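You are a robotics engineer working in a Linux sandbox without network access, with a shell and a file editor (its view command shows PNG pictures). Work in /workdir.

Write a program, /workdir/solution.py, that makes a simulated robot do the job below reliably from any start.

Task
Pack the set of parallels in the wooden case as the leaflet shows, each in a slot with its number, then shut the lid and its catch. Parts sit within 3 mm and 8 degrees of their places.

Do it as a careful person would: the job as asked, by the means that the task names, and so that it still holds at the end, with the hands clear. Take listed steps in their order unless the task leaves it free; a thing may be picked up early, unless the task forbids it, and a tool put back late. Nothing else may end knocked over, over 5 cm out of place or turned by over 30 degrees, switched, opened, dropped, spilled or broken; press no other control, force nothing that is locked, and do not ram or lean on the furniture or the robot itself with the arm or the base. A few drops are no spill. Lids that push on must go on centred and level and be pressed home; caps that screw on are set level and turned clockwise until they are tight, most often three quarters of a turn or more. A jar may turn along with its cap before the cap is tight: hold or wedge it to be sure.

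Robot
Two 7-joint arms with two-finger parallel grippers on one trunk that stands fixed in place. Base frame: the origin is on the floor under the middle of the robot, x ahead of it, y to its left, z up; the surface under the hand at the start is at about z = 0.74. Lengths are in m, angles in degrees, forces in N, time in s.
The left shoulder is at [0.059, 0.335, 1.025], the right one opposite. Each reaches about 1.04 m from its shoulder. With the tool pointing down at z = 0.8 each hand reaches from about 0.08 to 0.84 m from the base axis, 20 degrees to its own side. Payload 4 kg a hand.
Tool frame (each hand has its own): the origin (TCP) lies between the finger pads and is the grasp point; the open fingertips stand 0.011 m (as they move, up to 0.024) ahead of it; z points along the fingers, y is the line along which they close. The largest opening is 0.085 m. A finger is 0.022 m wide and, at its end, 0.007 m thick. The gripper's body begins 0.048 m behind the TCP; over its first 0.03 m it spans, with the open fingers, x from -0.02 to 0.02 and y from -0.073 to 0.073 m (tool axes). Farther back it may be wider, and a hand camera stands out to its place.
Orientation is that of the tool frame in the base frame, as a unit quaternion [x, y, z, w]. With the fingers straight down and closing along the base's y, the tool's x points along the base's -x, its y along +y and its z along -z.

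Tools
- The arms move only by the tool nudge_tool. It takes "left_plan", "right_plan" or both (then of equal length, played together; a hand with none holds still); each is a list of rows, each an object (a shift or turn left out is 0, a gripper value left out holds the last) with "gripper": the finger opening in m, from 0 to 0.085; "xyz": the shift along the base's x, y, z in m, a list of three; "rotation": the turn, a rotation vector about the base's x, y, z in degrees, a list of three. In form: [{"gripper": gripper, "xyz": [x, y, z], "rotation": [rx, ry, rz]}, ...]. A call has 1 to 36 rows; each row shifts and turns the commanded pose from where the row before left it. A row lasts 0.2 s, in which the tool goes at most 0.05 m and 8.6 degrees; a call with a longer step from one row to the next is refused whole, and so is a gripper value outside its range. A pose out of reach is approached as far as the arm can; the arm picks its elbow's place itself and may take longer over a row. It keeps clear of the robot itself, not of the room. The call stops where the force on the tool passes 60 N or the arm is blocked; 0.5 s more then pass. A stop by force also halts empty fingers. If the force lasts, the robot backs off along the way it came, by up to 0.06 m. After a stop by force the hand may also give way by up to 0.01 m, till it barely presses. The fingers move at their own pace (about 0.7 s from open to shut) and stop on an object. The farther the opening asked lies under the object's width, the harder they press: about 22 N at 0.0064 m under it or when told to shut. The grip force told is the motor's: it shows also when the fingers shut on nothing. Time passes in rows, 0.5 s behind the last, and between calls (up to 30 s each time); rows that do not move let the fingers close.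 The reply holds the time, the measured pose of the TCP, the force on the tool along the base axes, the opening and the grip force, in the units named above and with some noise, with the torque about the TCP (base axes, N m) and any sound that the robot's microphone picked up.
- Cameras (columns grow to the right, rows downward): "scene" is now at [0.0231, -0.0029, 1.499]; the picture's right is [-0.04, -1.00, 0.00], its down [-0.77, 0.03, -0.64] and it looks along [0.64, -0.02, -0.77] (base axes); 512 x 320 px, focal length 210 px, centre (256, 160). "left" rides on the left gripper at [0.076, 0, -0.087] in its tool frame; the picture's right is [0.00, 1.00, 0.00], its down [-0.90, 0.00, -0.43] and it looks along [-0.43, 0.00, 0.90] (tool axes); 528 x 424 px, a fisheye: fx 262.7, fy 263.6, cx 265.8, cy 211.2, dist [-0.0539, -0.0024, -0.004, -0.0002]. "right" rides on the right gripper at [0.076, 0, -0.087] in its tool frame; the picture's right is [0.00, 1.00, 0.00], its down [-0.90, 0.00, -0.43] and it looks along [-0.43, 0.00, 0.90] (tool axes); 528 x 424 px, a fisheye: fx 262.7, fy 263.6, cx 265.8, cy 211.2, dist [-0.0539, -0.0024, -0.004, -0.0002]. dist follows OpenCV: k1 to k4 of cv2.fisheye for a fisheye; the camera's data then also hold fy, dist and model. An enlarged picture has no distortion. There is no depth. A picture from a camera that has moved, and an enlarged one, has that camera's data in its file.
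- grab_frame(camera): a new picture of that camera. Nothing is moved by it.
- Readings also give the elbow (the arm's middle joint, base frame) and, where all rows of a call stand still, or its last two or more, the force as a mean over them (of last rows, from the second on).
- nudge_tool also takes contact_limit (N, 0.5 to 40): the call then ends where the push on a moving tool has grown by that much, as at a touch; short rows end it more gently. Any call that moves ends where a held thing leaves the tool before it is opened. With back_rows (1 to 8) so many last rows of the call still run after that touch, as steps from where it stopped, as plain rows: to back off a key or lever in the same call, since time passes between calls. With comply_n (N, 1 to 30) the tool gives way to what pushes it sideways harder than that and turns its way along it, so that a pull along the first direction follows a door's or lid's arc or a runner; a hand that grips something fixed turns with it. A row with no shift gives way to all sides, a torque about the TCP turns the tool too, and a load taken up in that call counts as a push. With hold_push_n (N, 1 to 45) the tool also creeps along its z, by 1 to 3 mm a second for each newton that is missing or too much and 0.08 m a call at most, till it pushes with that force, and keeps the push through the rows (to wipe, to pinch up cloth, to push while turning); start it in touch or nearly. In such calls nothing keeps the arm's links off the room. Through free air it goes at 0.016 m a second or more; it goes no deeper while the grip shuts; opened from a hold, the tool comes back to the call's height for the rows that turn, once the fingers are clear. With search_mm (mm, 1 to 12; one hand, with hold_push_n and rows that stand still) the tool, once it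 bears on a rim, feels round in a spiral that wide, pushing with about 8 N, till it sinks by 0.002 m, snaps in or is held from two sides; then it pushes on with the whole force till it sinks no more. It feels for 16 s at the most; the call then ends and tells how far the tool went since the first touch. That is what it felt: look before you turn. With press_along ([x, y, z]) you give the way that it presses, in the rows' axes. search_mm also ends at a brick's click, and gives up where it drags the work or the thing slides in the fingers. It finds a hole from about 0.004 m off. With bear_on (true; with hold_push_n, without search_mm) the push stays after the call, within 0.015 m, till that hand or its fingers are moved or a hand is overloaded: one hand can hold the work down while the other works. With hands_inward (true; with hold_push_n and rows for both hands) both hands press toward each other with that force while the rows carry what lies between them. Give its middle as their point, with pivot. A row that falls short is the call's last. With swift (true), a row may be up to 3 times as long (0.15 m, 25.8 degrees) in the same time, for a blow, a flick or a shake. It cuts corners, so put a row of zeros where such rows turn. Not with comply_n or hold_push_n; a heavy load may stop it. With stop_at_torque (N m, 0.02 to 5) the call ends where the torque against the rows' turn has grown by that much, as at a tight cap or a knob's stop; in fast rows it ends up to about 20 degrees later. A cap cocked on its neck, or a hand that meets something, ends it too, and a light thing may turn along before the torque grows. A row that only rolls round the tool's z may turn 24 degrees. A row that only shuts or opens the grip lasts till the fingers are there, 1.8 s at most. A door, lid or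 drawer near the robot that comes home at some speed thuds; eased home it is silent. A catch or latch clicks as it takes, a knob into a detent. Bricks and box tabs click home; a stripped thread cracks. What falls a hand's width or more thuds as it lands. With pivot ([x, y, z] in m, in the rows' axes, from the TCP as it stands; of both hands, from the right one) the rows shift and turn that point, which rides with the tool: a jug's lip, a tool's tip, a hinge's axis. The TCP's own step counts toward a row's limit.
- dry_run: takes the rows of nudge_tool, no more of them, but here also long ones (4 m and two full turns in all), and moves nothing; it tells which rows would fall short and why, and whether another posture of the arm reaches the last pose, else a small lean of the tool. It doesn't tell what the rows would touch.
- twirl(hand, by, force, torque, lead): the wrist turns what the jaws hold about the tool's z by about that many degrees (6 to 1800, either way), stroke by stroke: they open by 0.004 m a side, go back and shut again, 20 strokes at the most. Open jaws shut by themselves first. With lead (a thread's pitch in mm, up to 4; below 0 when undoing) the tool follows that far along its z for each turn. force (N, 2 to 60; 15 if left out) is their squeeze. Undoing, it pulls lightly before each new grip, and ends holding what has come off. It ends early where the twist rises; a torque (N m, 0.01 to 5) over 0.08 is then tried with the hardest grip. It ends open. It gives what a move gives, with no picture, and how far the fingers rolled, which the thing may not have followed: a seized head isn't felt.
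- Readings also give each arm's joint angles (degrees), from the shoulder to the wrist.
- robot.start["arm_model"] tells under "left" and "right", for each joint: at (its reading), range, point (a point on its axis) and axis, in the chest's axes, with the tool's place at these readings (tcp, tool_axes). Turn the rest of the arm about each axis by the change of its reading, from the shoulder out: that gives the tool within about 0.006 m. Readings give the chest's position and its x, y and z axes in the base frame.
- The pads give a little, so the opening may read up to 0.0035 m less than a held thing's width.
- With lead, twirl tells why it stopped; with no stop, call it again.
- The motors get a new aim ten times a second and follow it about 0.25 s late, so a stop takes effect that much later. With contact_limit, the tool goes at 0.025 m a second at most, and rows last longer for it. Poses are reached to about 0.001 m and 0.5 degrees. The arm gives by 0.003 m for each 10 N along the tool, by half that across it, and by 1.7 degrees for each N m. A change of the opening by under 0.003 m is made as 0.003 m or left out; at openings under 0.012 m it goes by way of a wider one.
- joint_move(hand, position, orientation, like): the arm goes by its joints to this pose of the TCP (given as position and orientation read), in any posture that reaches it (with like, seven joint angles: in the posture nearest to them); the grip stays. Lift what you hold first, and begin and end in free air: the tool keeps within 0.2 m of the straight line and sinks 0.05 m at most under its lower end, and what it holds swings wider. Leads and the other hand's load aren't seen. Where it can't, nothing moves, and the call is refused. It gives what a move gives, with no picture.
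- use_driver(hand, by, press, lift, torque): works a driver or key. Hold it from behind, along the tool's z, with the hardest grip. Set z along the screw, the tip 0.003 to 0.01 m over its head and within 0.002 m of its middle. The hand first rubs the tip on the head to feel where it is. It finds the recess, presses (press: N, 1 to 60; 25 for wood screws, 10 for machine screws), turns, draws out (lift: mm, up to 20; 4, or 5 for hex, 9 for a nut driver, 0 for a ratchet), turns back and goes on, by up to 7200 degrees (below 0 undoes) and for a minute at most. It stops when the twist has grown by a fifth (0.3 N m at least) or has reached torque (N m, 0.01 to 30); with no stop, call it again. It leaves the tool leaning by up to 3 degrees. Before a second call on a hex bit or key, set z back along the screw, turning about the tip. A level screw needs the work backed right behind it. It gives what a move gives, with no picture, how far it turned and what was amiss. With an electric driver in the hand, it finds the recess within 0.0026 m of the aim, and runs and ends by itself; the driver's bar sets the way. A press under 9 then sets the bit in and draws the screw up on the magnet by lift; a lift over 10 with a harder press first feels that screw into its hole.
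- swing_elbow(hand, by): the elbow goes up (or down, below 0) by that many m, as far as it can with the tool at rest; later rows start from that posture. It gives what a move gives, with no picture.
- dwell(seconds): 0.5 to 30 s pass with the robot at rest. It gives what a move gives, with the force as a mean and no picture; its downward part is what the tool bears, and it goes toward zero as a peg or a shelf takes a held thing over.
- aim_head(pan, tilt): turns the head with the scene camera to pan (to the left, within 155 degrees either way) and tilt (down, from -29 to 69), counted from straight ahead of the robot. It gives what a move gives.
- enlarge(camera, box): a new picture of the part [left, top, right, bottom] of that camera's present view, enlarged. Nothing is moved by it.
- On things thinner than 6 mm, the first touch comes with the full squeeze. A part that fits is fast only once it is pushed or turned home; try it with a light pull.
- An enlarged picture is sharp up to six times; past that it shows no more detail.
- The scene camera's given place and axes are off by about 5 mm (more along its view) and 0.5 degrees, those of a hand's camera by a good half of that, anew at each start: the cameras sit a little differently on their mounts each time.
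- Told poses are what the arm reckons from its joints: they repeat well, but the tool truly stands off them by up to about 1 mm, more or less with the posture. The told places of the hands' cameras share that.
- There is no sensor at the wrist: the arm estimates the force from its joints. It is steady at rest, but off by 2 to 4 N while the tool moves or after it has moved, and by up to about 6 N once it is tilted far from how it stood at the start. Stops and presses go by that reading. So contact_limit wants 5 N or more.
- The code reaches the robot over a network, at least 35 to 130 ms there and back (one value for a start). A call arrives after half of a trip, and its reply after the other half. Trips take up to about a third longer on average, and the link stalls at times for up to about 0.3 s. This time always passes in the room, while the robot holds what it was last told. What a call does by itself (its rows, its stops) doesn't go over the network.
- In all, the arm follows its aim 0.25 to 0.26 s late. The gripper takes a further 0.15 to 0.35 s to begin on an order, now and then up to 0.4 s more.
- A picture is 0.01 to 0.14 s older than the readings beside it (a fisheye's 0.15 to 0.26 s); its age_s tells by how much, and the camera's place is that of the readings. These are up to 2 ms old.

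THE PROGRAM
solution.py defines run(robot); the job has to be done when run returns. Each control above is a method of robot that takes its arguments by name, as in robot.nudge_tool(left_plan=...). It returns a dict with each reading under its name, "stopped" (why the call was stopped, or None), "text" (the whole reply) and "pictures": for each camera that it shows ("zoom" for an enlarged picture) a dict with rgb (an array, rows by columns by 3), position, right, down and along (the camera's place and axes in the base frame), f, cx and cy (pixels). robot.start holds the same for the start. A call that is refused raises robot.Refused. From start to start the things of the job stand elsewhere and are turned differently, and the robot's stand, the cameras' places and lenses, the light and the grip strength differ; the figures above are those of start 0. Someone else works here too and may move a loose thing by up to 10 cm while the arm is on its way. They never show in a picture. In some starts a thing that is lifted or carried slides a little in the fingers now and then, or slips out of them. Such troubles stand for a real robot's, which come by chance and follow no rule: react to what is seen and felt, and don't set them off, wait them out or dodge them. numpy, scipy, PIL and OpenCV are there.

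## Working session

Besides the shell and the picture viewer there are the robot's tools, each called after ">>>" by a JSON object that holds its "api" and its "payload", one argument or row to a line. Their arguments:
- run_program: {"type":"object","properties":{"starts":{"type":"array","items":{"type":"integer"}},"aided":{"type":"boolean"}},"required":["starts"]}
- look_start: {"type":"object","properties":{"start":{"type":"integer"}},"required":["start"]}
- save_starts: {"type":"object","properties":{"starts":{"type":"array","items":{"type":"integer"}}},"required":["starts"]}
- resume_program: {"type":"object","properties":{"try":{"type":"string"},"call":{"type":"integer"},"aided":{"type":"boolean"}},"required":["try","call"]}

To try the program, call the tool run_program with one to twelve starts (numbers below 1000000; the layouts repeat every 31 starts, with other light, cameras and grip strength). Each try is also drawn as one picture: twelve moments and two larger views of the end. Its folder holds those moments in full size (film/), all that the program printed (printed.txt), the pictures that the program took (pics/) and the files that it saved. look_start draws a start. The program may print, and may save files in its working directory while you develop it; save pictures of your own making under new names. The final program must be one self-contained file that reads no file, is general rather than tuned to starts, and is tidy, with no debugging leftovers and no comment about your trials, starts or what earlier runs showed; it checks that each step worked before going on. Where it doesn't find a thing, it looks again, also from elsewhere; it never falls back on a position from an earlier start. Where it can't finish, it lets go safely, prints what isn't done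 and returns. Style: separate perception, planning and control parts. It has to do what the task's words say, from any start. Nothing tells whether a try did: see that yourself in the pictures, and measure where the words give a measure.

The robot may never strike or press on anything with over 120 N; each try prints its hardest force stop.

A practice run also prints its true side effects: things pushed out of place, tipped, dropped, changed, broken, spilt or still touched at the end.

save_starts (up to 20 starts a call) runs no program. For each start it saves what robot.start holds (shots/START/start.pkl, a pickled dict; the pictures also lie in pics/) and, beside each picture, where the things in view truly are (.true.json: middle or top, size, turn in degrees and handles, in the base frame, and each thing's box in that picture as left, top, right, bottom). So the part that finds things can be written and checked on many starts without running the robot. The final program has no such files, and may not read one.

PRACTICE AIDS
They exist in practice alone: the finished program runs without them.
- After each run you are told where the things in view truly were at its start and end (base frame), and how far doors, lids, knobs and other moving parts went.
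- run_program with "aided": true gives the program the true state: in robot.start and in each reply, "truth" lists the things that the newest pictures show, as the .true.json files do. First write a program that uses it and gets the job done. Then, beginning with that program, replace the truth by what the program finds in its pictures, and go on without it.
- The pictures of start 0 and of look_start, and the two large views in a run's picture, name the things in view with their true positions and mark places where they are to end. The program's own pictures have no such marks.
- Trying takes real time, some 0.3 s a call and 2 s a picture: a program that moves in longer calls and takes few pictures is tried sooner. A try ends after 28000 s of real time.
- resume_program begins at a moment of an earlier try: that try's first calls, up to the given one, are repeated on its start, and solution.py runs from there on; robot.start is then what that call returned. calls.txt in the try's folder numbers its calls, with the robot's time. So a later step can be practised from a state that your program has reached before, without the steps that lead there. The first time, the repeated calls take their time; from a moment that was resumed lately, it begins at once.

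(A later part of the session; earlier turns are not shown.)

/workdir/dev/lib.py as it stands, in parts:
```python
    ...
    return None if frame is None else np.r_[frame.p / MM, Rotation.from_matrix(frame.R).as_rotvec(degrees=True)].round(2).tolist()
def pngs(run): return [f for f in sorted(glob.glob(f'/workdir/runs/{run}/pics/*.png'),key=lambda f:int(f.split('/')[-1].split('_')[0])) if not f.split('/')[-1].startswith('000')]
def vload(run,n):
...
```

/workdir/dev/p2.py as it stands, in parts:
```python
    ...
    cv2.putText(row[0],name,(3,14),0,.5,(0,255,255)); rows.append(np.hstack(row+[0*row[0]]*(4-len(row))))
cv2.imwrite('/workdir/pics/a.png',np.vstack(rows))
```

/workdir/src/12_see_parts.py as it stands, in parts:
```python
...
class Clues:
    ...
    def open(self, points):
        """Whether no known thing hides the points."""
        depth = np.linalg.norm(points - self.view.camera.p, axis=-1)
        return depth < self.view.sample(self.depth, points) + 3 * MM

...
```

```bash
cd /workdir && python3 dev/final.py && cp final/solution.py solution.py && cp final/solution.py final/solution_039.py && python3 -m py_compile solution.py && grep -n "#" solution.py | grep -v "^[0-9]*:# ===\|^[0-9]*: *# ----" | cut -c1-150; grep -n "open(\|pickle\|imwrite\|np.load\|truth\|sleep" solution.py; ls runs | sed 's/.*start//' | sort -n | uniq | tr '\n' ' '
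```

```text
2741 lines
unused __call__
unused __matmul__
34:    patience = 3                # how often the very same may happen before other parts go first
60:# The things and the robot
64:# The case's frame: origin in the middle of the insert's top, x along the slots, y to the hinge.
70:SLOT_LEAN = 7 * DEG                                     # how far a parallel can lean in its slot
71:SIZES = (46, 42, 38, 34, 30, 26, 22, 18)                # the slots' numbers, from the hinge on
75:ARROW_SIZE = (6.4 * MM, 7.0 * MM)                       # the triangles beside each number
80:HASP_PIVOT = np.array([198.7, 18.0]) * MM               # along the lid, and up from its rim
87:CAP_HEIGHT, BOTTLE_SHOULDER = 15 * MM, 19 * MM          # both down from the oil bottle's top
91:CAMERA_PLACE = np.array([0.0763, 0.0, -0.0866])         # in the tool's frame
196:    size: tuple             # length, width and height
197:    top: tuple              # length and width of the top face
198:    seats: tuple            # x, y and turn of its places in the case
200:    bevel: float = 0.0      # how far inside its true edges it seems to end
224:# How much redder and bluer than the green bench top things are, as logarithms.
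233:    seat: int = None        # which of its kind's seats it is packed in
234:    astray: bool = False    # whether it had to be searched for
235:    tries: int = 0          # how often a hand has set out for it
272:# Perception
416:# An outline is an array of [point, direction of the edge there], in a thing's own frame.
774:    beyond = np.array([-15 if 'steel' in kind.colours else 45, -15]) * MM    # the floor is grey too
1040:# Planning
1042:# A pose is [x, y, z, yaw, lean x, lean y]: the TCP, the way the camera stands out from an
1043:# upright tool, and the way and angle by which the fingers then swing out of the vertical.
1340:    former: list = field(default_factory=list)      # parts as they lay when they were taken
1462:LIFT = 27 * MM                      # how far over a loose part the fingers wait and lift it
1463:HOVER, DOOR = 18 * MM, 55 * MM      # how far over its seat a part is looked at, and comes in
1464:RELEASE_LEAN = 3 * DEG              # off a parallel's taller neighbour, for the fingers to open
1465:NUDGE_GAP = 17 * MM                 # how far behind a part the fingertips come down to push it
1470:    tool: Frame                     # in the part's frame
1473:    play: float = 12 * MM           # how much wider than the part the fingers open
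1485:    start: Frame                    # the part's frame, turned the way in which it is gripped
1489:    onward: 'Move' = None           # how the other arm takes the part over at the goal
1496:    tool: Frame                     # where the shut fingers come down
1498:    on_top: bool                    # whether they press on the part, or push it from behind
1611:        return False                # it stands in a groove
1882:HASP_GAP = HASP_WIDTH + 16 * MM     # how far the fingers open around the hasp
1994:# Control
1996:TIME_LIMIT = 2400.0                 # seconds, after which no further mending is begun
2018:        self.load = None                # the part in the fingers, in the tool's frame
2019:        self.way_out = np.zeros(3)      # the shift that frees it from where it was taken
817:            pixels = view.project(points[self.open(points[None])[0]])
822:    def open(self, points):
829:        return self.view.edges(points, along), self.open(points) * self.view.sample(self.fresh, points)
883:        weight = clue.open(points) * np.clip(side * axes[:, 2:, 1], 0, 1) * (side * unit(eyes)[..., 1] > 0.25)
0 5 7 12 13 16 19 21 22 23 25 27 28 34 36 37 40 41 42 43 45 46 49 51 59 62 63 64 65 66 67 68 69 70 71 72 73 74 75 76 77 78 79 80 81 82 83 84 85 86 87 88 89 90 91 92 104 106 118 121 123 128 142 151 160 161 162 163 164 165 167 169 170 171 172 174 176 177 178 179 180 181 187 188 189 196 201 218 249 250 251 252 256 262 263 265 267 270 277 278 280 281 282 283 284 285 286 287 288 289 290 
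```

>>> {"api": "run_program", "payload": {
  "starts": [291,292,293,294,295,296,297,298,299,300,301,302]
}}

```text
start 291: the program ran to its end; ended at 930 s after 449 calls; force stops 0; side effects: none; picture: runs/039_start291/film.png
truly, at the start (base frame, m): wooden case middle [0.597, -0.014, 0.754], turned -7.0 degrees; steel parallel middle [0.486, 0.295, 0.76], turned -90.0 degrees; steel parallel middle [0.518, 0.295, 0.756], turned -90.0 degrees; steel parallel middle [0.55, 0.295, 0.766], turned -90.0 degrees; steel parallel middle [0.582, 0.295, 0.758], turned -90.0 degrees; steel parallel middle [0.614, 0.295, 0.764], turned -90.0 degrees; steel parallel middle [0.646, 0.295, 0.77], turned -90.0 degrees; steel parallel middle [0.678, 0.295, 0.762], turned -90.0 degrees; steel parallel middle [0.71, 0.295, 0.768], turned -90.0 degrees; steel parallel middle [0.486, -0.245, 0.758], turned -90.0 degrees; steel parallel middle [0.518, -0.245, 0.762], turned -90.0 degrees; steel parallel middle [0.55, -0.245, 0.756], turned -90.0 degrees; steel parallel middle [0.582, -0.245, 0.768], turned -90.0 degrees; steel parallel middle [0.614, -0.245, 0.76], turned -90.0 degrees; steel parallel middle [0.646, -0.245, 0.766], turned -90.0 degrees; steel parallel middle [0.678, -0.245, 0.77], turned -90.0 degrees
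truly, at the end (base frame, m): wooden case middle [0.598, -0.014, 0.754], turned -7.0 degrees; steel parallel middle [0.521, -0.035, 0.773], turned -7.0 degrees; steel parallel middle [0.516, -0.078, 0.769], turned -7.0 degrees; steel parallel middle [0.676, 0.012, 0.779], turned -7.0 degrees; steel parallel middle [0.518, -0.057, 0.771], turned 173.0 degrees; steel parallel middle [0.527, 0.009, 0.777], turned -7.0 degrees; steel parallel middle [0.682, 0.056, 0.783], turned -7.0 degrees; steel parallel middle [0.524, -0.013, 0.775], turned -7.0 degrees; steel parallel middle [0.679, 0.034, 0.781], turned -7.0 degrees; steel parallel middle [0.671, -0.032, 0.775], turned 173.0 degrees; steel parallel middle [0.662, -0.097, 0.769], turned 173.0 degrees; steel parallel middle [0.532, 0.052, 0.781], turned 173.0 degrees; steel parallel middle [0.668, -0.054, 0.773], turned 173.0 degrees; steel parallel middle [0.529, 0.031, 0.779], turned 173.0 degrees; steel parallel middle [0.535, 0.074, 0.783], turned 172.0 degrees; steel parallel middle [0.672, -0.01, 0.777], turned 173.0 degrees
Trouble: the 34 mm parallel slipped out of the fingers.
Trouble: the 22 mm parallel slipped out of the fingers.
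Trouble: the 18 mm parallel slipped out of the fingers.

start 292: the program ran to its end; ended at 901 s after 414 calls; force stops 0; side effects: none; picture: runs/039_start292/film.png
truly, at the start (base frame, m): wooden case middle [0.664, 0.036, 0.754], turned 176.0 degrees; steel parallel middle [0.486, 0.295, 0.76], turned -90.0 degrees; steel parallel middle [0.518, 0.295, 0.756], turned -90.0 degrees; steel parallel middle [0.55, 0.295, 0.766], turned -90.0 degrees; steel parallel middle [0.582, 0.295, 0.758], turned -90.0 degrees; steel parallel middle [0.614, 0.295, 0.764], turned -90.0 degrees; steel parallel middle [0.646, 0.295, 0.77], turned -90.0 degrees; steel parallel middle [0.678, 0.295, 0.762], turned -90.0 degrees; steel parallel middle [0.71, 0.295, 0.768], turned -90.0 degrees; steel parallel middle [0.486, -0.245, 0.758], turned -90.0 degrees; steel parallel middle [0.518, -0.245, 0.762], turned -90.0 degrees; steel parallel middle [0.55, -0.245, 0.756], turned -90.0 degrees; steel parallel middle [0.582, -0.245, 0.768], turned -90.0 degrees; steel parallel middle [0.614, -0.245, 0.76], turned -90.0 degrees; steel parallel middle [0.646, -0.245, 0.766], turned -90.0 degrees; steel parallel middle [0.678, -0.245, 0.77], turned -90.0 degrees
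truly, at the end (base frame, m): wooden case middle [0.665, 0.036, 0.754], turned 176.0 degrees; steel parallel middle [0.741, 0.062, 0.773], turned -4.0 degrees; steel parallel middle [0.744, 0.106, 0.769], turned -4.0 degrees; steel parallel middle [0.589, 0.006, 0.779], turned -4.0 degrees; steel parallel middle [0.743, 0.084, 0.771], turned -4.0 degrees; steel parallel middle [0.737, 0.018, 0.777], turned -4.0 degrees; steel parallel middle [0.586, -0.038, 0.783], turned -4.0 degrees; steel parallel middle [0.738, 0.04, 0.775], turned -4.0 degrees; steel parallel middle [0.588, -0.016, 0.781], turned -4.0 degrees; steel parallel middle [0.592, 0.05, 0.775], turned -4.0 degrees; steel parallel middle [0.734, -0.026, 0.781], turned 176.0 degrees; oil phial middle [0.661, -0.019, 0.782], turned -112.0 degrees; deburring stone middle [0.667, 0.062, 0.77], turned -4.0 degrees; light module middle [0.513, -0.5, 0.761], turned -90.0 degrees; light module middle [0.513, -0.59, 0.761], turned -90.0 degrees; light module middle [0.608, -0.5, 0.761], turned -90.0 degrees
Trouble: the 42 mm parallel does not sit right in its place.

start 293: the program ran to its end; ended at 775 s after 405 calls; force stops 0; side effects: none; picture: runs/039_start293/film.png
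truly, at the start (base frame, m): wooden case middle [0.636, -0.011, 0.754], turned 103.0 degrees; steel parallel middle [0.486, 0.295, 0.76], turned -90.0 degrees; steel parallel middle [0.518, 0.295, 0.756], turned -90.0 degrees; steel parallel middle [0.55, 0.295, 0.766], turned -90.0 degrees; steel parallel middle [0.582, 0.295, 0.758], turned -90.0 degrees; steel parallel middle [0.614, 0.295, 0.764], turned -90.0 degrees; steel parallel middle [0.646, 0.295, 0.77], turned -90.0 degrees; steel parallel middle [0.678, 0.295, 0.762], turned -90.0 degrees; steel parallel middle [0.71, 0.295, 0.768], turned -90.0 degrees; steel parallel middle [0.486, -0.245, 0.758], turned -90.0 degrees; steel parallel middle [0.518, -0.245, 0.762], turned -90.0 degrees; steel parallel middle [0.55, -0.245, 0.756], turned -90.0 degrees; steel parallel middle [0.582, -0.245, 0.768], turned -90.0 degrees; steel parallel middle [0.614, -0.245, 0.76], turned -90.0 degrees; steel parallel middle [0.646, -0.245, 0.766], turned -90.0 degrees; steel parallel middle [0.678, -0.245, 0.77], turned -90.0 degrees
truly, at the end (base frame, m): wooden case middle [0.636, 0.012, 0.754], turned 104.0 degrees; steel parallel middle [0.648, 0.09, 0.773], turned -76.0 degrees; steel parallel middle [0.726, -0.043, 0.769], turned -76.0 degrees; steel parallel middle [0.584, 0.075, 0.779], turned -76.0 degrees; steel parallel middle [0.67, 0.096, 0.771], turned -76.0 degrees; steel parallel middle [0.605, 0.08, 0.777], turned -76.0 degrees; steel parallel middle [0.577, -0.079, 0.783], turned -76.0 degrees; steel parallel middle [0.627, 0.085, 0.775], turned -76.0 degrees; steel parallel middle [0.563, 0.069, 0.781], turned -76.0 degrees; steel parallel middle [0.662, -0.057, 0.775], turned 104.0 degrees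; steel parallel middle [0.691, 0.101, 0.769], turned -76.0 degrees; steel parallel middle [0.598, -0.073, 0.781], turned 104.0 degrees; steel parallel middle [0.683, -0.052, 0.773], turned -76.0 degrees; steel parallel middle [0.619, -0.067, 0.779], turned -76.0 degrees; steel parallel middle [0.541, 0.066, 0.783], turned -76.0 degrees; steel parallel middle [0.641, -0.062, 0.777], turned -76.0 degrees

start 294: the program ran to its end; ended at 844 s after 419 calls; force stops 0; side effects: none; picture: runs/039_start294/film.png
truly, at the start (base frame, m): wooden case middle [0.609, 0.131, 0.754], turned 93.0 degrees; steel parallel middle [0.486, 0.345, 0.76], turned -90.0 degrees; steel parallel middle [0.518, 0.345, 0.756], turned -90.0 degrees; steel parallel middle [0.55, 0.345, 0.766], turned -90.0 degrees; steel parallel middle [0.582, 0.345, 0.758], turned -90.0 degrees; steel parallel middle [0.614, 0.345, 0.764], turned -90.0 degrees; steel parallel middle [0.646, 0.345, 0.77], turned -90.0 degrees; steel parallel middle [0.678, 0.345, 0.762], turned -90.0 degrees; steel parallel middle [0.71, 0.345, 0.768], turned -90.0 degrees; steel parallel middle [0.486, -0.195, 0.758], turned -90.0 degrees; steel parallel middle [0.518, -0.195, 0.762], turned -90.0 degrees; steel parallel middle [0.55, -0.195, 0.756], turned -90.0 degrees; steel parallel middle [0.582, -0.195, 0.768], turned -90.0 degrees; steel parallel middle [0.614, -0.195, 0.76], turned -90.0 degrees; steel parallel middle [0.646, -0.195, 0.766], turned -90.0 degrees; steel parallel middle [0.678, -0.195, 0.77], turned -90.0 degrees
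truly, at the end (base frame, m): wooden case middle [0.585, 0.106, 0.754], turned 92.0 degrees; steel parallel middle [0.614, 0.18, 0.773], turned 92.0 degrees; steel parallel middle [0.658, 0.181, 0.769], turned 92.0 degrees; steel parallel middle [0.548, 0.178, 0.779], turned 92.0 degrees; steel parallel middle [0.636, 0.181, 0.771], turned 92.0 degrees; steel parallel middle [0.57, 0.179, 0.777], turned 92.0 degrees; steel parallel middle [0.508, 0.029, 0.783], turned 91.0 degrees; steel parallel middle [0.592, 0.179, 0.775], turned 92.0 degrees; steel parallel middle [0.526, 0.178, 0.781], turned 92.0 degrees; steel parallel middle [0.64, 0.034, 0.771], turned -88.0 degrees; steel parallel middle [0.596, 0.033, 0.775], turned -88.0 degrees; steel parallel middle [0.662, 0.035, 0.769], turned -88.0 degrees; steel parallel middle [0.53, 0.031, 0.781], turned -88.0 degrees; steel parallel middle [0.618, 0.034, 0.773], turned -88.0 degrees; steel parallel middle [0.552, 0.032, 0.779], turned -88.0 degrees; steel parallel middle [0.504, 0.178, 0.783], turned -88.0 degrees

start 295: the program ran to its end; ended at 868 s after 435 calls; force stops 0; side effects: none; picture: runs/039_start295/film.png
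truly, at the start (base frame, m): wooden case middle [0.629, -0.021, 0.754], turned -25.0 degrees; steel parallel middle [0.486, 0.295, 0.76], turned -90.0 degrees; steel parallel middle [0.518, 0.295, 0.756], turned -90.0 degrees; steel parallel middle [0.55, 0.295, 0.766], turned -90.0 degrees; steel parallel middle [0.582, 0.295, 0.758], turned -90.0 degrees; steel parallel middle [0.614, 0.295, 0.764], turned -90.0 degrees; steel parallel middle [0.646, 0.295, 0.77], turned -90.0 degrees; steel parallel middle [0.678, 0.295, 0.762], turned -90.0 degrees; steel parallel middle [0.71, 0.295, 0.768], turned -90.0 degrees; steel parallel middle [0.486, -0.245, 0.758], turned -90.0 degrees; steel parallel middle [0.518, -0.245, 0.762], turned -90.0 degrees; steel parallel middle [0.55, -0.245, 0.756], turned -90.0 degrees; steel parallel middle [0.582, -0.245, 0.768], turned -90.0 degrees; steel parallel middle [0.614, -0.245, 0.76], turned -90.0 degrees; steel parallel middle [0.646, -0.245, 0.766], turned -90.0 degrees; steel parallel middle [0.678, -0.245, 0.77], turned -90.0 degrees
truly, at the end (base frame, m): wooden case middle [0.629, -0.021, 0.754], turned -25.0 degrees; steel parallel middle [0.55, -0.018, 0.773], turned -25.0 degrees; steel parallel middle [0.712, -0.021, 0.779], turned -25.0 degrees; steel parallel middle [0.541, -0.038, 0.771], turned 155.0 degrees; steel parallel middle [0.569, 0.022, 0.777], turned 155.0 degrees; steel parallel middle [0.73, 0.02, 0.783], turned -25.0 degrees; steel parallel middle [0.559, 0.002, 0.775], turned -25.0 degrees; steel parallel middle [0.721, -0.001, 0.781], turned -25.0 degrees; steel parallel middle [0.692, -0.06, 0.775], turned 155.0 degrees; steel parallel middle [0.666, -0.12, 0.769], turned 155.0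 degrees; steel parallel middle [0.587, 0.062, 0.781], turned 155.0 degrees; steel parallel middle [0.684, -0.08, 0.773], turned 155.0 degrees; steel parallel middle [0.578, 0.042, 0.779], turned 155.0 degrees; steel parallel middle [0.596, 0.081, 0.783], turned 155.0 degrees; steel parallel middle [0.703, -0.041, 0.777], turned 155.0 degrees; oil phial middle [0.653, 0.027, 0.782], turned 16.0 degrees
Trouble: the oilstone is not where it was.
Trouble: the 46 mm parallel does not sit right in its place.
Trouble: the 46 mm parallel does not sit right in its place.

start 296: the program ran to its end; ended at 928 s after 443 calls; force stops 0; side effects: none; picture: runs/039_start296/film.png
truly, at the start (base frame, m): wooden case middle [0.704, 0.065, 0.754], turned 28.0 degrees; steel parallel middle [0.486, 0.345, 0.76], turned -90.0 degrees; steel parallel middle [0.518, 0.345, 0.756], turned -90.0 degrees; steel parallel middle [0.55, 0.345, 0.766], turned -90.0 degrees; steel parallel middle [0.582, 0.345, 0.758], turned -90.0 degrees; steel parallel middle [0.614, 0.345, 0.764], turned -90.0 degrees; steel parallel middle [0.646, 0.345, 0.77], turned -90.0 degrees; steel parallel middle [0.678, 0.345, 0.762], turned -90.0 degrees; steel parallel middle [0.71, 0.345, 0.768], turned -90.0 degrees; steel parallel middle [0.486, -0.195, 0.758], turned -90.0 degrees; steel parallel middle [0.518, -0.195, 0.762], turned -90.0 degrees; steel parallel middle [0.55, -0.195, 0.756], turned -90.0 degrees; steel parallel middle [0.582, -0.195, 0.768], turned -90.0 degrees; steel parallel middle [0.614, -0.195, 0.76], turned -90.0 degrees; steel parallel middle [0.646, -0.195, 0.766], turned -90.0 degrees; steel parallel middle [0.678, -0.195, 0.77], turned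 -90.0 degrees
truly, at the end (base frame, m): wooden case middle [0.683, 0.067, 0.754], turned 26.0 degrees; steel parallel middle [0.764, 0.072, 0.773], turned -154.0 degrees; steel parallel middle [0.65, -0.032, 0.769], turned -154.0 degrees; steel parallel middle [0.735, 0.132, 0.779], turned -154.0 degrees; steel parallel middle [0.641, -0.013, 0.771], turned -154.0 degrees; steel parallel middle [0.621, 0.027, 0.775], turned -154.0 degrees; steel parallel middle [0.782, 0.032, 0.769], turned -154.0 degrees; steel parallel middle [0.592, 0.086, 0.781], turned -154.0 degrees; steel parallel middle [0.631, 0.007, 0.773], turned -154.0 degrees; steel parallel middle [0.602, 0.067, 0.779], turned -154.0 degrees; steel parallel middle [0.582, 0.106, 0.783], turned -154.0 degrees; steel parallel middle [0.611, 0.047, 0.777], turned -154.0 degrees; deburring stone middle [0.694, 0.045, 0.77], turned -155.0 degrees; light module middle [0.513, -0.45, 0.761], turned -90.0 degrees; light module middle [0.513, -0.54, 0.761], turned -90.0 degrees; terminal housing middle [0.513, -0.63, 0.761], turned -90.0 degrees
Trouble: the 30 mm parallel slipped out of the fingers.

start 297: the program ran to its end; ended at 1973 s after 1076 calls; force stops 0; side effects: none; picture: runs/039_start297/film.png
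truly, at the start (base frame, m): wooden case middle [0.638, -0.013, 0.754], turned 179.0 degrees; steel parallel middle [0.486, 0.245, 0.76], turned -90.0 degrees; steel parallel middle [0.518, 0.245, 0.756], turned -90.0 degrees; steel parallel middle [0.55, 0.245, 0.766], turned -90.0 degrees; steel parallel middle [0.582, 0.245, 0.758], turned -90.0 degrees; steel parallel middle [0.614, 0.245, 0.764], turned -90.0 degrees; steel parallel middle [0.646, 0.245, 0.77], turned -90.0 degrees; steel parallel middle [0.678, 0.245, 0.762], turned -90.0 degrees; steel parallel middle [0.71, 0.245, 0.768], turned -90.0 degrees; steel parallel middle [0.486, -0.295, 0.758], turned -90.0 degrees; steel parallel middle [0.518, -0.295, 0.762], turned -90.0 degrees; steel parallel middle [0.55, -0.295, 0.756], turned -90.0 degrees; steel parallel middle [0.582, -0.295, 0.768], turned -90.0 degrees; steel parallel middle [0.614, -0.295, 0.76], turned -90.0 degrees; steel parallel middle [0.646, -0.295, 0.766], turned -90.0 degrees; steel parallel middle [0.678, -0.295, 0.77], turned -90.0 degrees
truly, at the end (base frame, m): wooden case middle [0.638, -0.013, 0.754], turned 179.0 degrees; steel parallel middle [0.565, -0.025, 0.777], turned 0.0 degrees; steel parallel middle [0.518, 0.245, 0.756], turned -90.0 degrees; steel parallel middle [0.712, -0.05, 0.779], turned -1.0 degrees; steel parallel middle [0.582, 0.25, 0.758], turned -91.0 degrees; steel parallel middle [0.566, 0.018, 0.777], turned -1.0 degrees; steel parallel middle [0.564, -0.091, 0.783], turned -1.0 degrees; steel parallel middle [0.565, -0.003, 0.775], turned -1.0 degrees; steel parallel middle [0.564, -0.069, 0.781], turned -1.0 degrees; steel parallel middle [0.486, -0.295, 0.758], turned -90.0 degrees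; steel parallel middle [0.713, -0.006, 0.775], turned 179.0 degrees; steel parallel middle [0.55, -0.295, 0.756], turned -90.0 degrees; steel parallel middle [0.712, -0.072, 0.781], turned 179.0 degrees; steel parallel middle [0.614, -0.295, 0.76], turned -90.0 degrees; steel parallel middle [0.564, -0.047, 0.779], turned -1.0 degrees; steel parallel middle [0.712, -0.093, 0.783], turned 180.0 degrees
l slipped out of the fingers.
Trouble: the 34 mm parallel does not sit right in its place.
Trouble: the 26 mm parallel does not sit right in its place.
Trouble: the 26 mm parallel does not sit right in its place.
Trouble: the 26 mm parallel does not sit right in its place.
Trouble: the 26 mm parallel could not be packed.
Trouble: the 26 mm parallel does not sit right in its place.
Trouble: the 26 mm parallel slipped out of the fingers.
Trouble: the 26 mm parallel does not sit right in its place.
Trouble: the 26 mm parallel does not sit right in its place.
Trouble: the 22 mm parallel could not be packed.
Trouble: the 26 mm parallel does not sit right in its place.
Trouble: the 26 mm parallel does not sit right in its place.
Trouble: the 26 mm parallel does not sit right in its place.
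Trouble: the 18 mm parallel could not be packed.
Trouble: the 26 mm parallel slipped out of the fingers.
Trouble: the 26 mm parallel does not sit right in its place.
Trouble: the 26 mm parallel does not sit right in its place.
Trouble: the 26 mm parallel does not sit right in its place.
Trouble: the 26 mm parallel could not be packed.
Trouble: the 26 mm parallel does not sit right in its place.
Trouble: the 26 mm parallel does not sit right in its place.
Trouble: the 26 mm parallel does not sit right in its place.
Trouble: the 22 mm parallel could not be packed.
Trouble: the 26 mm parallel does not sit right in its place.
Trouble: the 26 mm parallel does not sit right in its place.
Trouble: the 26 mm parallel does not sit right in its place.
Trouble: the 18 mm parallel could not be packed.
Trouble: the 26 mm parallel does not sit right in its place.
Trouble: the 26 mm parallel does not sit right in its place.
Trouble: the 26 mm parallel does not sit right in its place.
Trouble: the 26 mm parallel could not be packed.
Trouble: the 26 mm parallel slipped out of the fingers.
Trouble: the 26 mm parallel does not sit right in its place.
Trouble: the 26 mm parallel does not sit right in its place.
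Trouble: the 26 mm parallel does not sit right in its place.
Trouble: the 22 mm parallel could not be packed.
Trouble: the 26 mm parallel does not sit right in its place.
Trouble: the 26 mm parallel does not sit right in its place.
Trouble: the 26 mm parallel does not sit right in its place.
Trouble: the 18 mm parallel could not be packed.
Stopped: there is an empty place for: 26 mm parallel, 22 mm parallel, 18 mm parallel. Not done: packing the parts; shutting the lid; shutting the catch.

start 298: the program ran to its end; ended at 829 s after 431 calls; force stops 0; side effects: none; picture: runs/039_start298/film.png
truly, at the start (base frame, m): wooden case middle [0.774, -0.021, 0.754], turned 102.0 degrees; steel parallel middle [0.486, 0.245, 0.76], turned -90.0 degrees; steel parallel middle [0.518, 0.245, 0.756], turned -90.0 degrees; steel parallel middle [0.55, 0.245, 0.766], turned -90.0 degrees; steel parallel middle [0.582, 0.245, 0.758], turned -90.0 degrees; steel parallel middle [0.614, 0.245, 0.764], turned -90.0 degrees; steel parallel middle [0.646, 0.245, 0.77], turned -90.0 degrees; steel parallel middle [0.678, 0.245, 0.762], turned -90.0 degrees; steel parallel middle [0.71, 0.245, 0.768], turned -90.0 degrees; steel parallel middle [0.486, -0.295, 0.758], turned -90.0 degrees; steel parallel middle [0.518, -0.295, 0.762], turned -90.0 degrees; steel parallel middle [0.55, -0.295, 0.756], turned -90.0 degrees; steel parallel middle [0.582, -0.295, 0.768], turned -90.0 degrees; steel parallel middle [0.614, -0.295, 0.76], turned -90.0 degrees; steel parallel middle [0.646, -0.295, 0.766], turned -90.0 degrees; steel parallel middle [0.678, -0.295, 0.77], turned -90.0 degrees
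truly, at the end (base frame, m): wooden case middle [0.627, -0.021, 0.754], turned 102.0 degrees; steel parallel middle [0.641, 0.057, 0.773], turned -78.0 degrees; steel parallel middle [0.685, 0.067, 0.769], turned -78.0 degrees; steel parallel middle [0.577, 0.043, 0.779], turned -78.0 degrees; steel parallel middle [0.663, 0.062, 0.771], turned -78.0 degrees; steel parallel middle [0.599, 0.048, 0.777], turned -78.0 degrees; steel parallel middle [0.566, -0.111, 0.783], turned -78.0 degrees; steel parallel middle [0.62, 0.053, 0.775], turned -78.0 degrees; steel parallel middle [0.556, 0.039, 0.781], turned -78.0 degrees; steel parallel middle [0.694, -0.082, 0.771], turned -78.0 degrees; steel parallel middle [0.651, -0.091, 0.775], turned 102.0 degrees; steel parallel middle [0.716, -0.077, 0.769], turned -78.0 degrees; steel parallel middle [0.534, 0.036, 0.783], turned -78.0 degrees; steel parallel middle [0.63, -0.095, 0.777], turned -78.0 degrees; oil phial middle [0.575, -0.033, 0.782], turned 46.0 degrees; deburring stone middle [0.653, -0.016, 0.77], turned -78.0 degrees

start 299: the program ran to its end; ended at 857 s after 422 calls; force stops 0; side effects: none; picture: runs/039_start299/film.png
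truly, at the start (base frame, m): wooden case middle [0.68, 0.027, 0.754], turned 178.0 degrees; steel parallel middle [0.486, 0.245, 0.76], turned -90.0 degrees; steel parallel middle [0.518, 0.245, 0.756], turned -90.0 degrees; steel parallel middle [0.55, 0.245, 0.766], turned -90.0 degrees; steel parallel middle [0.582, 0.245, 0.758], turned -90.0 degrees; steel parallel middle [0.614, 0.245, 0.764], turned -90.0 degrees; steel parallel middle [0.646, 0.245, 0.77], turned -90.0 degrees; steel parallel middle [0.678, 0.245, 0.762], turned -90.0 degrees; steel parallel middle [0.71, 0.245, 0.768], turned -90.0 degrees; steel parallel middle [0.486, -0.295, 0.758], turned -90.0 degrees; steel parallel middle [0.518, -0.295, 0.762], turned -90.0 degrees; steel parallel middle [0.55, -0.295, 0.756], turned -90.0 degrees; steel parallel middle [0.582, -0.295, 0.768], turned -90.0 degrees; steel parallel middle [0.614, -0.295, 0.76], turned -90.0 degrees; steel parallel middle [0.646, -0.295, 0.766], turned -90.0 degrees; steel parallel middle [0.678, -0.295, 0.77], turned -90.0 degrees
truly, at the end (base frame, m): wooden case middle [0.681, 0.027, 0.754], turned 178.0 degrees; steel parallel middle [0.755, 0.055, 0.773], turned -2.0 degrees; steel parallel middle [0.758, 0.099, 0.769], turned -2.0 degrees; steel parallel middle [0.606, -0.006, 0.779], turned -2.0 degrees; steel parallel middle [0.756, 0.076, 0.771], turned -2.0 degrees; steel parallel middle [0.755, 0.01, 0.777], turned -2.0 degrees; steel parallel middle [0.605, -0.05, 0.783], turned -2.0 degrees; steel parallel middle [0.754, 0.033, 0.775], turned -2.0 degrees; steel parallel middle [0.605, -0.028, 0.781], turned -2.0 degrees; steel parallel middle [0.609, 0.082, 0.771], turned 178.0 degrees; steel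 parallel middle [0.608, 0.038, 0.775], turned 178.0 degrees; steel parallel middle [0.61, 0.104, 0.769], turned 178.0 degrees; steel parallel middle [0.753, -0.033, 0.781], turned 178.0 degrees; steel parallel middle [0.608, 0.06, 0.773], turned 178.0 degrees; steel parallel middle [0.607, 0.016, 0.777], turned 178.0 degrees; oil phial middle [0.679, -0.028, 0.782], turned -1.0 degrees
Trouble: the 42 mm parallel does not sit right in its place.

start 300: the program ran to its end; ended at 1103 s after 495 calls; force stops 0; side effects: none; picture: runs/039_start300/film.png
truly, at the start (base frame, m): wooden case middle [0.578, 0.048, 0.754], turned 175.0 degrees; steel parallel middle [0.486, 0.295, 0.76], turned -90.0 degrees; steel parallel middle [0.518, 0.295, 0.756], turned -90.0 degrees; steel parallel middle [0.55, 0.295, 0.766], turned -90.0 degrees; steel parallel middle [0.582, 0.295, 0.758], turned -90.0 degrees; steel parallel middle [0.614, 0.295, 0.764], turned -90.0 degrees; steel parallel middle [0.646, 0.295, 0.77], turned -90.0 degrees; steel parallel middle [0.678, 0.295, 0.762], turned -90.0 degrees; steel parallel middle [0.71, 0.295, 0.768], turned -90.0 degrees; steel parallel middle [0.486, -0.245, 0.758], turned -90.0 degrees; steel parallel middle [0.518, -0.245, 0.762], turned -90.0 degrees; steel parallel middle [0.55, -0.245, 0.756], turned -90.0 degrees; steel parallel middle [0.582, -0.245, 0.768], turned -90.0 degrees; steel parallel middle [0.614, -0.245, 0.76], turned -90.0 degrees; steel parallel middle [0.646, -0.245, 0.766], turned -90.0 degrees; steel parallel middle [0.678, -0.245, 0.77], turned -90.0 degrees
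truly, at the end (base frame, m): wooden case middle [0.578, 0.048, 0.754], turned 175.0 degrees; steel parallel middle [0.655, 0.072, 0.773], turned -5.0 degrees; steel parallel middle [0.659, 0.115, 0.769], turned -5.0 degrees; steel parallel middle [0.649, 0.006, 0.779], turned -5.0 degrees; steel parallel middle [0.657, 0.094, 0.771], turned -5.0 degrees; steel parallel middle [0.651, 0.028, 0.777], turned -5.0 degrees; steel parallel middle [0.498, -0.025, 0.783], turned -5.0 degrees; steel parallel middle [0.653, 0.05, 0.775], turned -5.0 degrees; steel parallel middle [0.5, -0.003, 0.781], turned -5.0 degrees; steel parallel middle [0.506, 0.063, 0.775], turned 175.0 degrees; steel parallel middle [0.647, -0.016, 0.781], turned -5.0 degrees; oil phial middle [0.574, -0.007, 0.782], turned 119.0 degrees; deburring stone middle [0.581, 0.074, 0.77], turned -5.0 degrees; light module middle [0.513, -0.5, 0.761], turned -90.0 degrees; light module middle [0.513, -0.59, 0.761], turned -90.0 degrees; light module middle [0.608, -0.5, 0.761], turned -90.0 degrees
Trouble: the 46 mm parallel slipped out of the fingers.
Trouble: the 42 mm parallel slipped out of the fingers.
Trouble: the 42 mm parallel slipped out of the fingers.
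Trouble: the 42 mm parallel slipped out of the fingers.
Trouble: the 38 mm parallel slipped out of the fingers.

start 301: the program ran to its end; ended at 802 s after 418 calls; force stops 0; side effects: none; picture: runs/039_start301/film.png
truly, at the start (base frame, m): wooden case middle [0.694, -0.005, 0.754], turned 87.0 degrees; steel parallel middle [0.486, 0.295, 0.76], turned -90.0 degrees; steel parallel middle [0.518, 0.295, 0.756], turned -90.0 degrees; steel parallel middle [0.55, 0.295, 0.766], turned -90.0 degrees; steel parallel middle [0.582, 0.295, 0.758], turned -90.0 degrees; steel parallel middle [0.614, 0.295, 0.764], turned -90.0 degrees; steel parallel middle [0.646, 0.295, 0.77], turned -90.0 degrees; steel parallel middle [0.678, 0.295, 0.762], turned -90.0 degrees; steel parallel middle [0.71, 0.295, 0.768], turned -90.0 degrees; steel parallel middle [0.486, -0.245, 0.758], turned -90.0 degrees; steel parallel middle [0.518, -0.245, 0.762], turned -90.0 degrees; steel parallel middle [0.55, -0.245, 0.756], turned -90.0 degrees; steel parallel middle [0.582, -0.245, 0.768], turned -90.0 degrees; steel parallel middle [0.614, -0.245, 0.76], turned -90.0 degrees; steel parallel middle [0.646, -0.245, 0.766], turned -90.0 degrees; steel parallel middle [0.678, -0.245, 0.77], turned -90.0 degrees
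truly, at the end (base frame, m): wooden case middle [0.594, -0.004, 0.754], turned 87.0 degrees; steel parallel middle [0.629, 0.067, 0.773], turned -93.0 degrees; steel parallel middle [0.673, 0.066, 0.769], turned -93.0 degrees; steel parallel middle [0.555, -0.077, 0.779], turned -93.0 degrees; steel parallel middle [0.651, 0.066, 0.771], turned -93.0 degrees; steel parallel middle [0.585, 0.07, 0.777], turned -93.0 degrees; steel parallel middle [0.511, -0.074, 0.783], turned -93.0 degrees; steel parallel middle [0.607, 0.069, 0.775], turned -93.0 degrees; steel parallel middle [0.533, -0.075, 0.781], turned -93.0 degrees; steel parallel middle [0.599, -0.078, 0.775], turned -93.0 degrees; steel parallel middle [0.665, -0.081, 0.769], turned -93.0 degrees; steel parallel middle [0.541, 0.074, 0.781], turned -93.0 degrees; steel parallel middle [0.621, -0.079, 0.773], turned -93.0 degrees; steel parallel middle [0.563, 0.073, 0.779], turned -93.0 degrees; steel parallel middle [0.519, 0.075, 0.783], turned -93.0 degrees; steel parallel middle [0.577, -0.076, 0.777], turned -93.0 degrees

start 302: the program ran to its end; ended at 823 s after 393 calls; force stops 0; side effects: none; picture: runs/039_start302/film.png
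truly, at the start (base frame, m): wooden case middle [0.602, -0.006, 0.754], turned 27.0 degrees; steel parallel middle [0.486, 0.295, 0.76], turned -90.0 degrees; steel parallel middle [0.518, 0.295, 0.756], turned -90.0 degrees; steel parallel middle [0.55, 0.295, 0.766], turned -90.0 degrees; steel parallel middle [0.582, 0.295, 0.758], turned -90.0 degrees; steel parallel middle [0.614, 0.295, 0.764], turned -90.0 degrees; steel parallel middle [0.646, 0.295, 0.77], turned -90.0 degrees; steel parallel middle [0.678, 0.295, 0.762], turned -90.0 degrees; steel parallel middle [0.71, 0.295, 0.768], turned -90.0 degrees; steel parallel middle [0.486, -0.245, 0.758], turned -90.0 degrees; steel parallel middle [0.518, -0.245, 0.762], turned -90.0 degrees; steel parallel middle [0.55, -0.245, 0.756], turned -90.0 degrees; steel parallel middle [0.582, -0.245, 0.768], turned -90.0 degrees; steel parallel middle [0.614, -0.245, 0.76], turned -90.0 degrees; steel parallel middle [0.646, -0.245, 0.766], turned -90.0 degrees; steel parallel middle [0.678, -0.245, 0.77], turned -90.0 degrees
truly, at the end (base frame, m): wooden case middle [0.602, -0.006, 0.754], turned 27.0 degrees; steel parallel middle [0.55, -0.066, 0.773], turned 27.0 degrees; steel parallel middle [0.57, -0.105, 0.769], turned 27.0 degrees; steel parallel middle [0.652, 0.06, 0.779], turned 27.0 degrees; steel parallel middle [0.632, 0.099, 0.783], turned -153.0 degrees; steel parallel middle [0.672, 0.021, 0.775], turned -153.0 degrees; steel parallel middle [0.642, 0.079, 0.781], turned 27.0 degrees; steel parallel middle [0.54, -0.046, 0.775], turned -153.0 degrees; steel parallel middle [0.702, -0.038, 0.769], turned -153.0 degrees; steel parallel middle [0.51, 0.012, 0.781], turned -153.0 degrees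; steel parallel middle [0.682, 0.001, 0.773], turned -153.0 degrees; steel parallel middle [0.52, -0.007, 0.779], turned -153.0 degrees; steel parallel middle [0.5, 0.032, 0.783], turned -153.0 degrees; steel parallel middle [0.53, -0.027, 0.777], turned -153.0 degrees; oil phial middle [0.578, 0.042, 0.782], turned -60.0 degrees; deburring stone middle [0.614, -0.028, 0.77], turned -153.0 degrees
```

```bash
cd /workdir; head -20 runs/039_start297/printed.txt; ls runs/039_start297 runs/039_start297/pics | head -30; ls runs/039_start297/pics | wc -l; grep -n "left the tool\|thud" runs/039_start297/calls.txt | cut -c1-250 | head -20; head -5 runs/039_start297/calls.txt | cut -c1-300; cat dev/log.py; cat dev/mkresume.py
```

```text
Trouble: the oilstone slipped out of the fingers.
Trouble: the 42 mm parallel slipped out of the fingers.
Trouble: the 42 mm parallel had to be pushed.
Trouble: the 42 mm parallel had to be pushed.
Trouble: the 42 mm parallel is not where it was.
Trouble: the 42 mm parallel was laid down where it was.
Trouble: no clear way for the arm.
Trouble: the 42 mm parallel was laid down.
Trouble: the 38 mm parallel slipped out of the fingers.
Trouble: the 38 mm parallel slipped out of the fingers.
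Trouble: the 34 mm parallel slipped out of the fingers.
Trouble: the 34 mm parallel does not sit right in its place.
Trouble: the 26 mm parallel does not sit right in its place.
Trouble: the 26 mm parallel does not sit right in its place.
Trouble: the 26 mm parallel does not sit right in its place.
Trouble: the 26 mm parallel could not be packed.
Trouble: the 26 mm parallel does not sit right in its place.
Trouble: the 26 mm parallel slipped out of the fingers.
Trouble: the 26 mm parallel does not sit right in its place.
Trouble: the 26 mm parallel does not sit right in its place.
runs/039_start297:
calls.txt
film
film.png
pics
printed.txt
solution.py

runs/039_start297/pics:
000_left.json
000_left.png
000_right.json
000_right.png
000_scene.json
000_scene.png
004_left.json
004_left.png
008_right.json
008_right.png
010_left.json
010_left.png
014_zoom.json
014_zoom.png
017_zoom.json
017_zoom.png
021_zoom.json
021_zoom.png
024_zoom.json
024_zoom.png
028_zoom.json
576
1 1.6 s nudge_tool
2 7.6 s nudge_tool
3 7.7 s grab_frame
4 8.9 s nudge_tool
5 14.8 s nudge_tool

import pickle, time
np.set_printoptions(precision=4, suppress=True, linewidth=200, legacy='1.25')
LOG = {'file': open('log.txt', 'w', buffering=1), 'n': -2, 'time': 0.0}


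def show(frame):
    if frame is None: return None
    return np.r_[frame.p / MM, Rotation.from_matrix(frame.R).as_rotvec(degrees=True)].round(1).tolist()


def log(*words, picture=None, arm=None, reply=None, plan=None, job=None, **_):
    if job is not None: LOG['job'] = job
    if plan is not None and LOG.get('plans'): words = ('plan', plan)
    if reply is not None:
        LOG['time'] = reply['time_s']
        heard = [l for l in reply['text'].split('\n') if 'heard' in l]
        stop = reply['stopped'] and 'changed by as much' not in reply['stopped']
        if stop or heard or 'out of reach' in reply['text']:
            words = ('!!', arm.hand, reply['stopped'], heard, 'out of reach' in reply['text'] and 'OUT OF REACH', arm.read('joint angles'))
    if picture is not None:
        LOG['n'] += 1
        meta = {k: v for k, v in picture.items() if k != 'rgb'}
        job = LOG.get('job'); b = job and job.bench
        state = b and dict(case=(b.case.p, b.case.R), top=(b.top.frame.p, b.top.half), racks=[(r.p, r.R) for r in b.racks], lid=b.lid, leaflets=[(l.frame.p, l.frame.R, l.half) for l in b.leaflets],
                           parts=[(p.kind.name, p.frame.p, p.frame.R, p.seat) for p in b.parts])
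        load = arm.load and (arm.load.kind.name, arm.load.frame.p, arm.load.frame.R)
        if LOG['n'] > 0:
            pickle.dump((meta, arm.hand, (arm.tool.p, arm.tool.R), (arm.mount.p, arm.mount.R), arm.tint, arm.opening, state, load), open(f'v{LOG["n"]:03d}.pkl', 'wb'))
    if words:
        print(f'{LOG["time"]:6.1f} v{LOG["n"]:03d}', *words, file=LOG['file'])
# mkresume.py RUN VIEW: writes dev/state.py (state at that view) and prints the call to resume at
exec(open('/workdir/dev/lib.py').read())
import base64,os
run,n=sys.argv[1],int(sys.argv[2]); s=int(run.split('start')[1])
start=pickle.load(open(f'/workdir/shots/{s%31}/start.pkl','rb'))
arms={}; bench=None
for k in range(n,0,-1):
    f=f'/workdir/runs/{run}/v{k:03d}.pkl'
    if not os.path.exists(f): continue
    meta,hand,tool,mount,tint,opening,state,load,*_=pickle.load(open(f,'rb'))
    arms.setdefault(hand,(mount,tint,load if k==n else None)); bench=bench or state
pics={h:{k:v for k,v in start['pictures'][h].items() if k!='rgb'} for h in ('left','right')}
S=dict(arms=arms,bench=bench,pics=pics,model=start['arm_model'],chest=(start['chest position'],start['chest axes']))
open('/workdir/dev/state.py','w').write(f'''
import base64
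STATE = pickle.loads(base64.b64decode({base64.b64encode(pickle.dumps(S))!r}))
KINDS = {{k.name: k for k in (STONE, BOTTLE, *PARALLELS.values())}}
def resumed(robot):
    class P:
        start = {{**robot.start, 'arm_model': STATE['model'], 'chest position': STATE['chest'][0], 'chest axes': STATE['chest'][1],
                 'pictures': {{h: {{**m, 'rgb': np.full((424, 528, 3), (60, 110, 80), np.uint8)}} for h, m in STATE['pics'].items()}}}}
        Refused = robot.Refused
        def __getattr__(self, name): return getattr(robot, name)
    proxy = P()
    if 'Proxy' in globals(): LOG['robot'] = proxy = Proxy(proxy)
    job = Job(proxy); log(job=job); d = STATE['bench']
    for arm in job.arms:
        mount, arm.tint, load = STATE['arms'][arm.hand]; arm.mount = Frame(*mount)
        arm.load = load and Part(KINDS[load[0]], Frame(*load[1:]))
    job.bench = Bench(Box(Frame(d['top'][0]), d['top'][1]), [Frame(*r) for r in d['racks']], [Box(Frame(p, R), h) for p, R, h in d['leaflets']], Frame(*d['case']), [Part(KINDS[k], Frame(p, R), s) for k, p, R, s in d['parts']], d['lid'])
    return job
''')
calls=[l.split() for l in open(f'/workdir/runs/{run}/calls.txt')]
print('resume',run,'call',int([c for c in calls if c[-1] in ('enlarge','grab_frame')][n-1][0])-1)
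```

View /workdir/runs/039_start297/film.png

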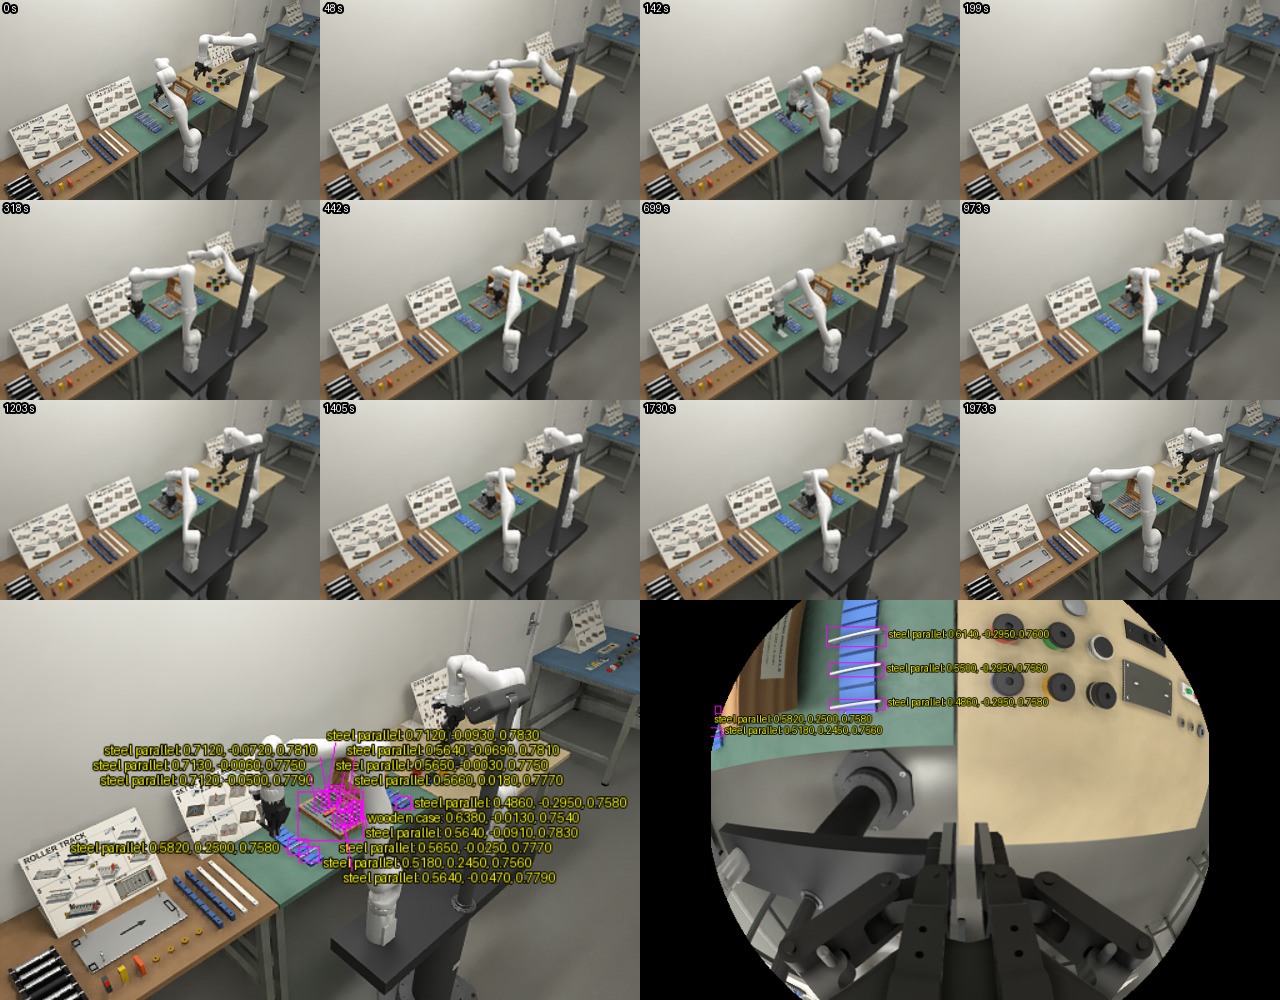

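```bash
cd /workdir && cat > dev/pp.py <<'E'
# pp.py RUN ncol size t0 t1 : montage of a run's own pictures between two times -> pics/a.png
import sys,glob,cv2,numpy as np
run,ncol,size,t0,t1=sys.argv[1],int(sys.argv[2]),int(sys.argv[3]),float(sys.argv[4]),float(sys.argv[5])
T={int(l.split()[0]):float(l.split()[1]) for l in open(f'/workdir/runs/{run}/calls.txt')}
fs=sorted(glob.glob(f'/workdir/runs/{run}/pics/*.png'),key=lambda f:int(f.split('/')[-1].split('_')[0]))
look=[k for k,l in ((int(l.split()[0]),l) for l in open(f'/workdir/runs/{run}/calls.txt')) if l.split()[-1] in('enlarge','grab_frame')]
fs=[f for f in fs if not f.split('/')[-1].startswith('000')]
ims=[]
for v,(f,k) in enumerate(zip(fs,look),1):
    if t0<=T[k]<=t1:
        im=cv2.resize(cv2.imread(f),(size,size),interpolation=cv2.INTER_AREA)
        cv2.putText(im,f'v{v} c{k} {T[k]:.0f}s',(3,14),0,0.5,(0,255,255),1); ims.append(im)
while len(ims)%ncol: ims.append(np.zeros_like(ims[0]))
cv2.imwrite('/workdir/pics/a.png',np.vstack([np.hstack(ims[i:i+ncol]) for i in range(0,len(ims),ncol)])); print(len(ims))
E
python3 dev/pp.py 039_start297 7 220 850 1130
```

```text
35
```

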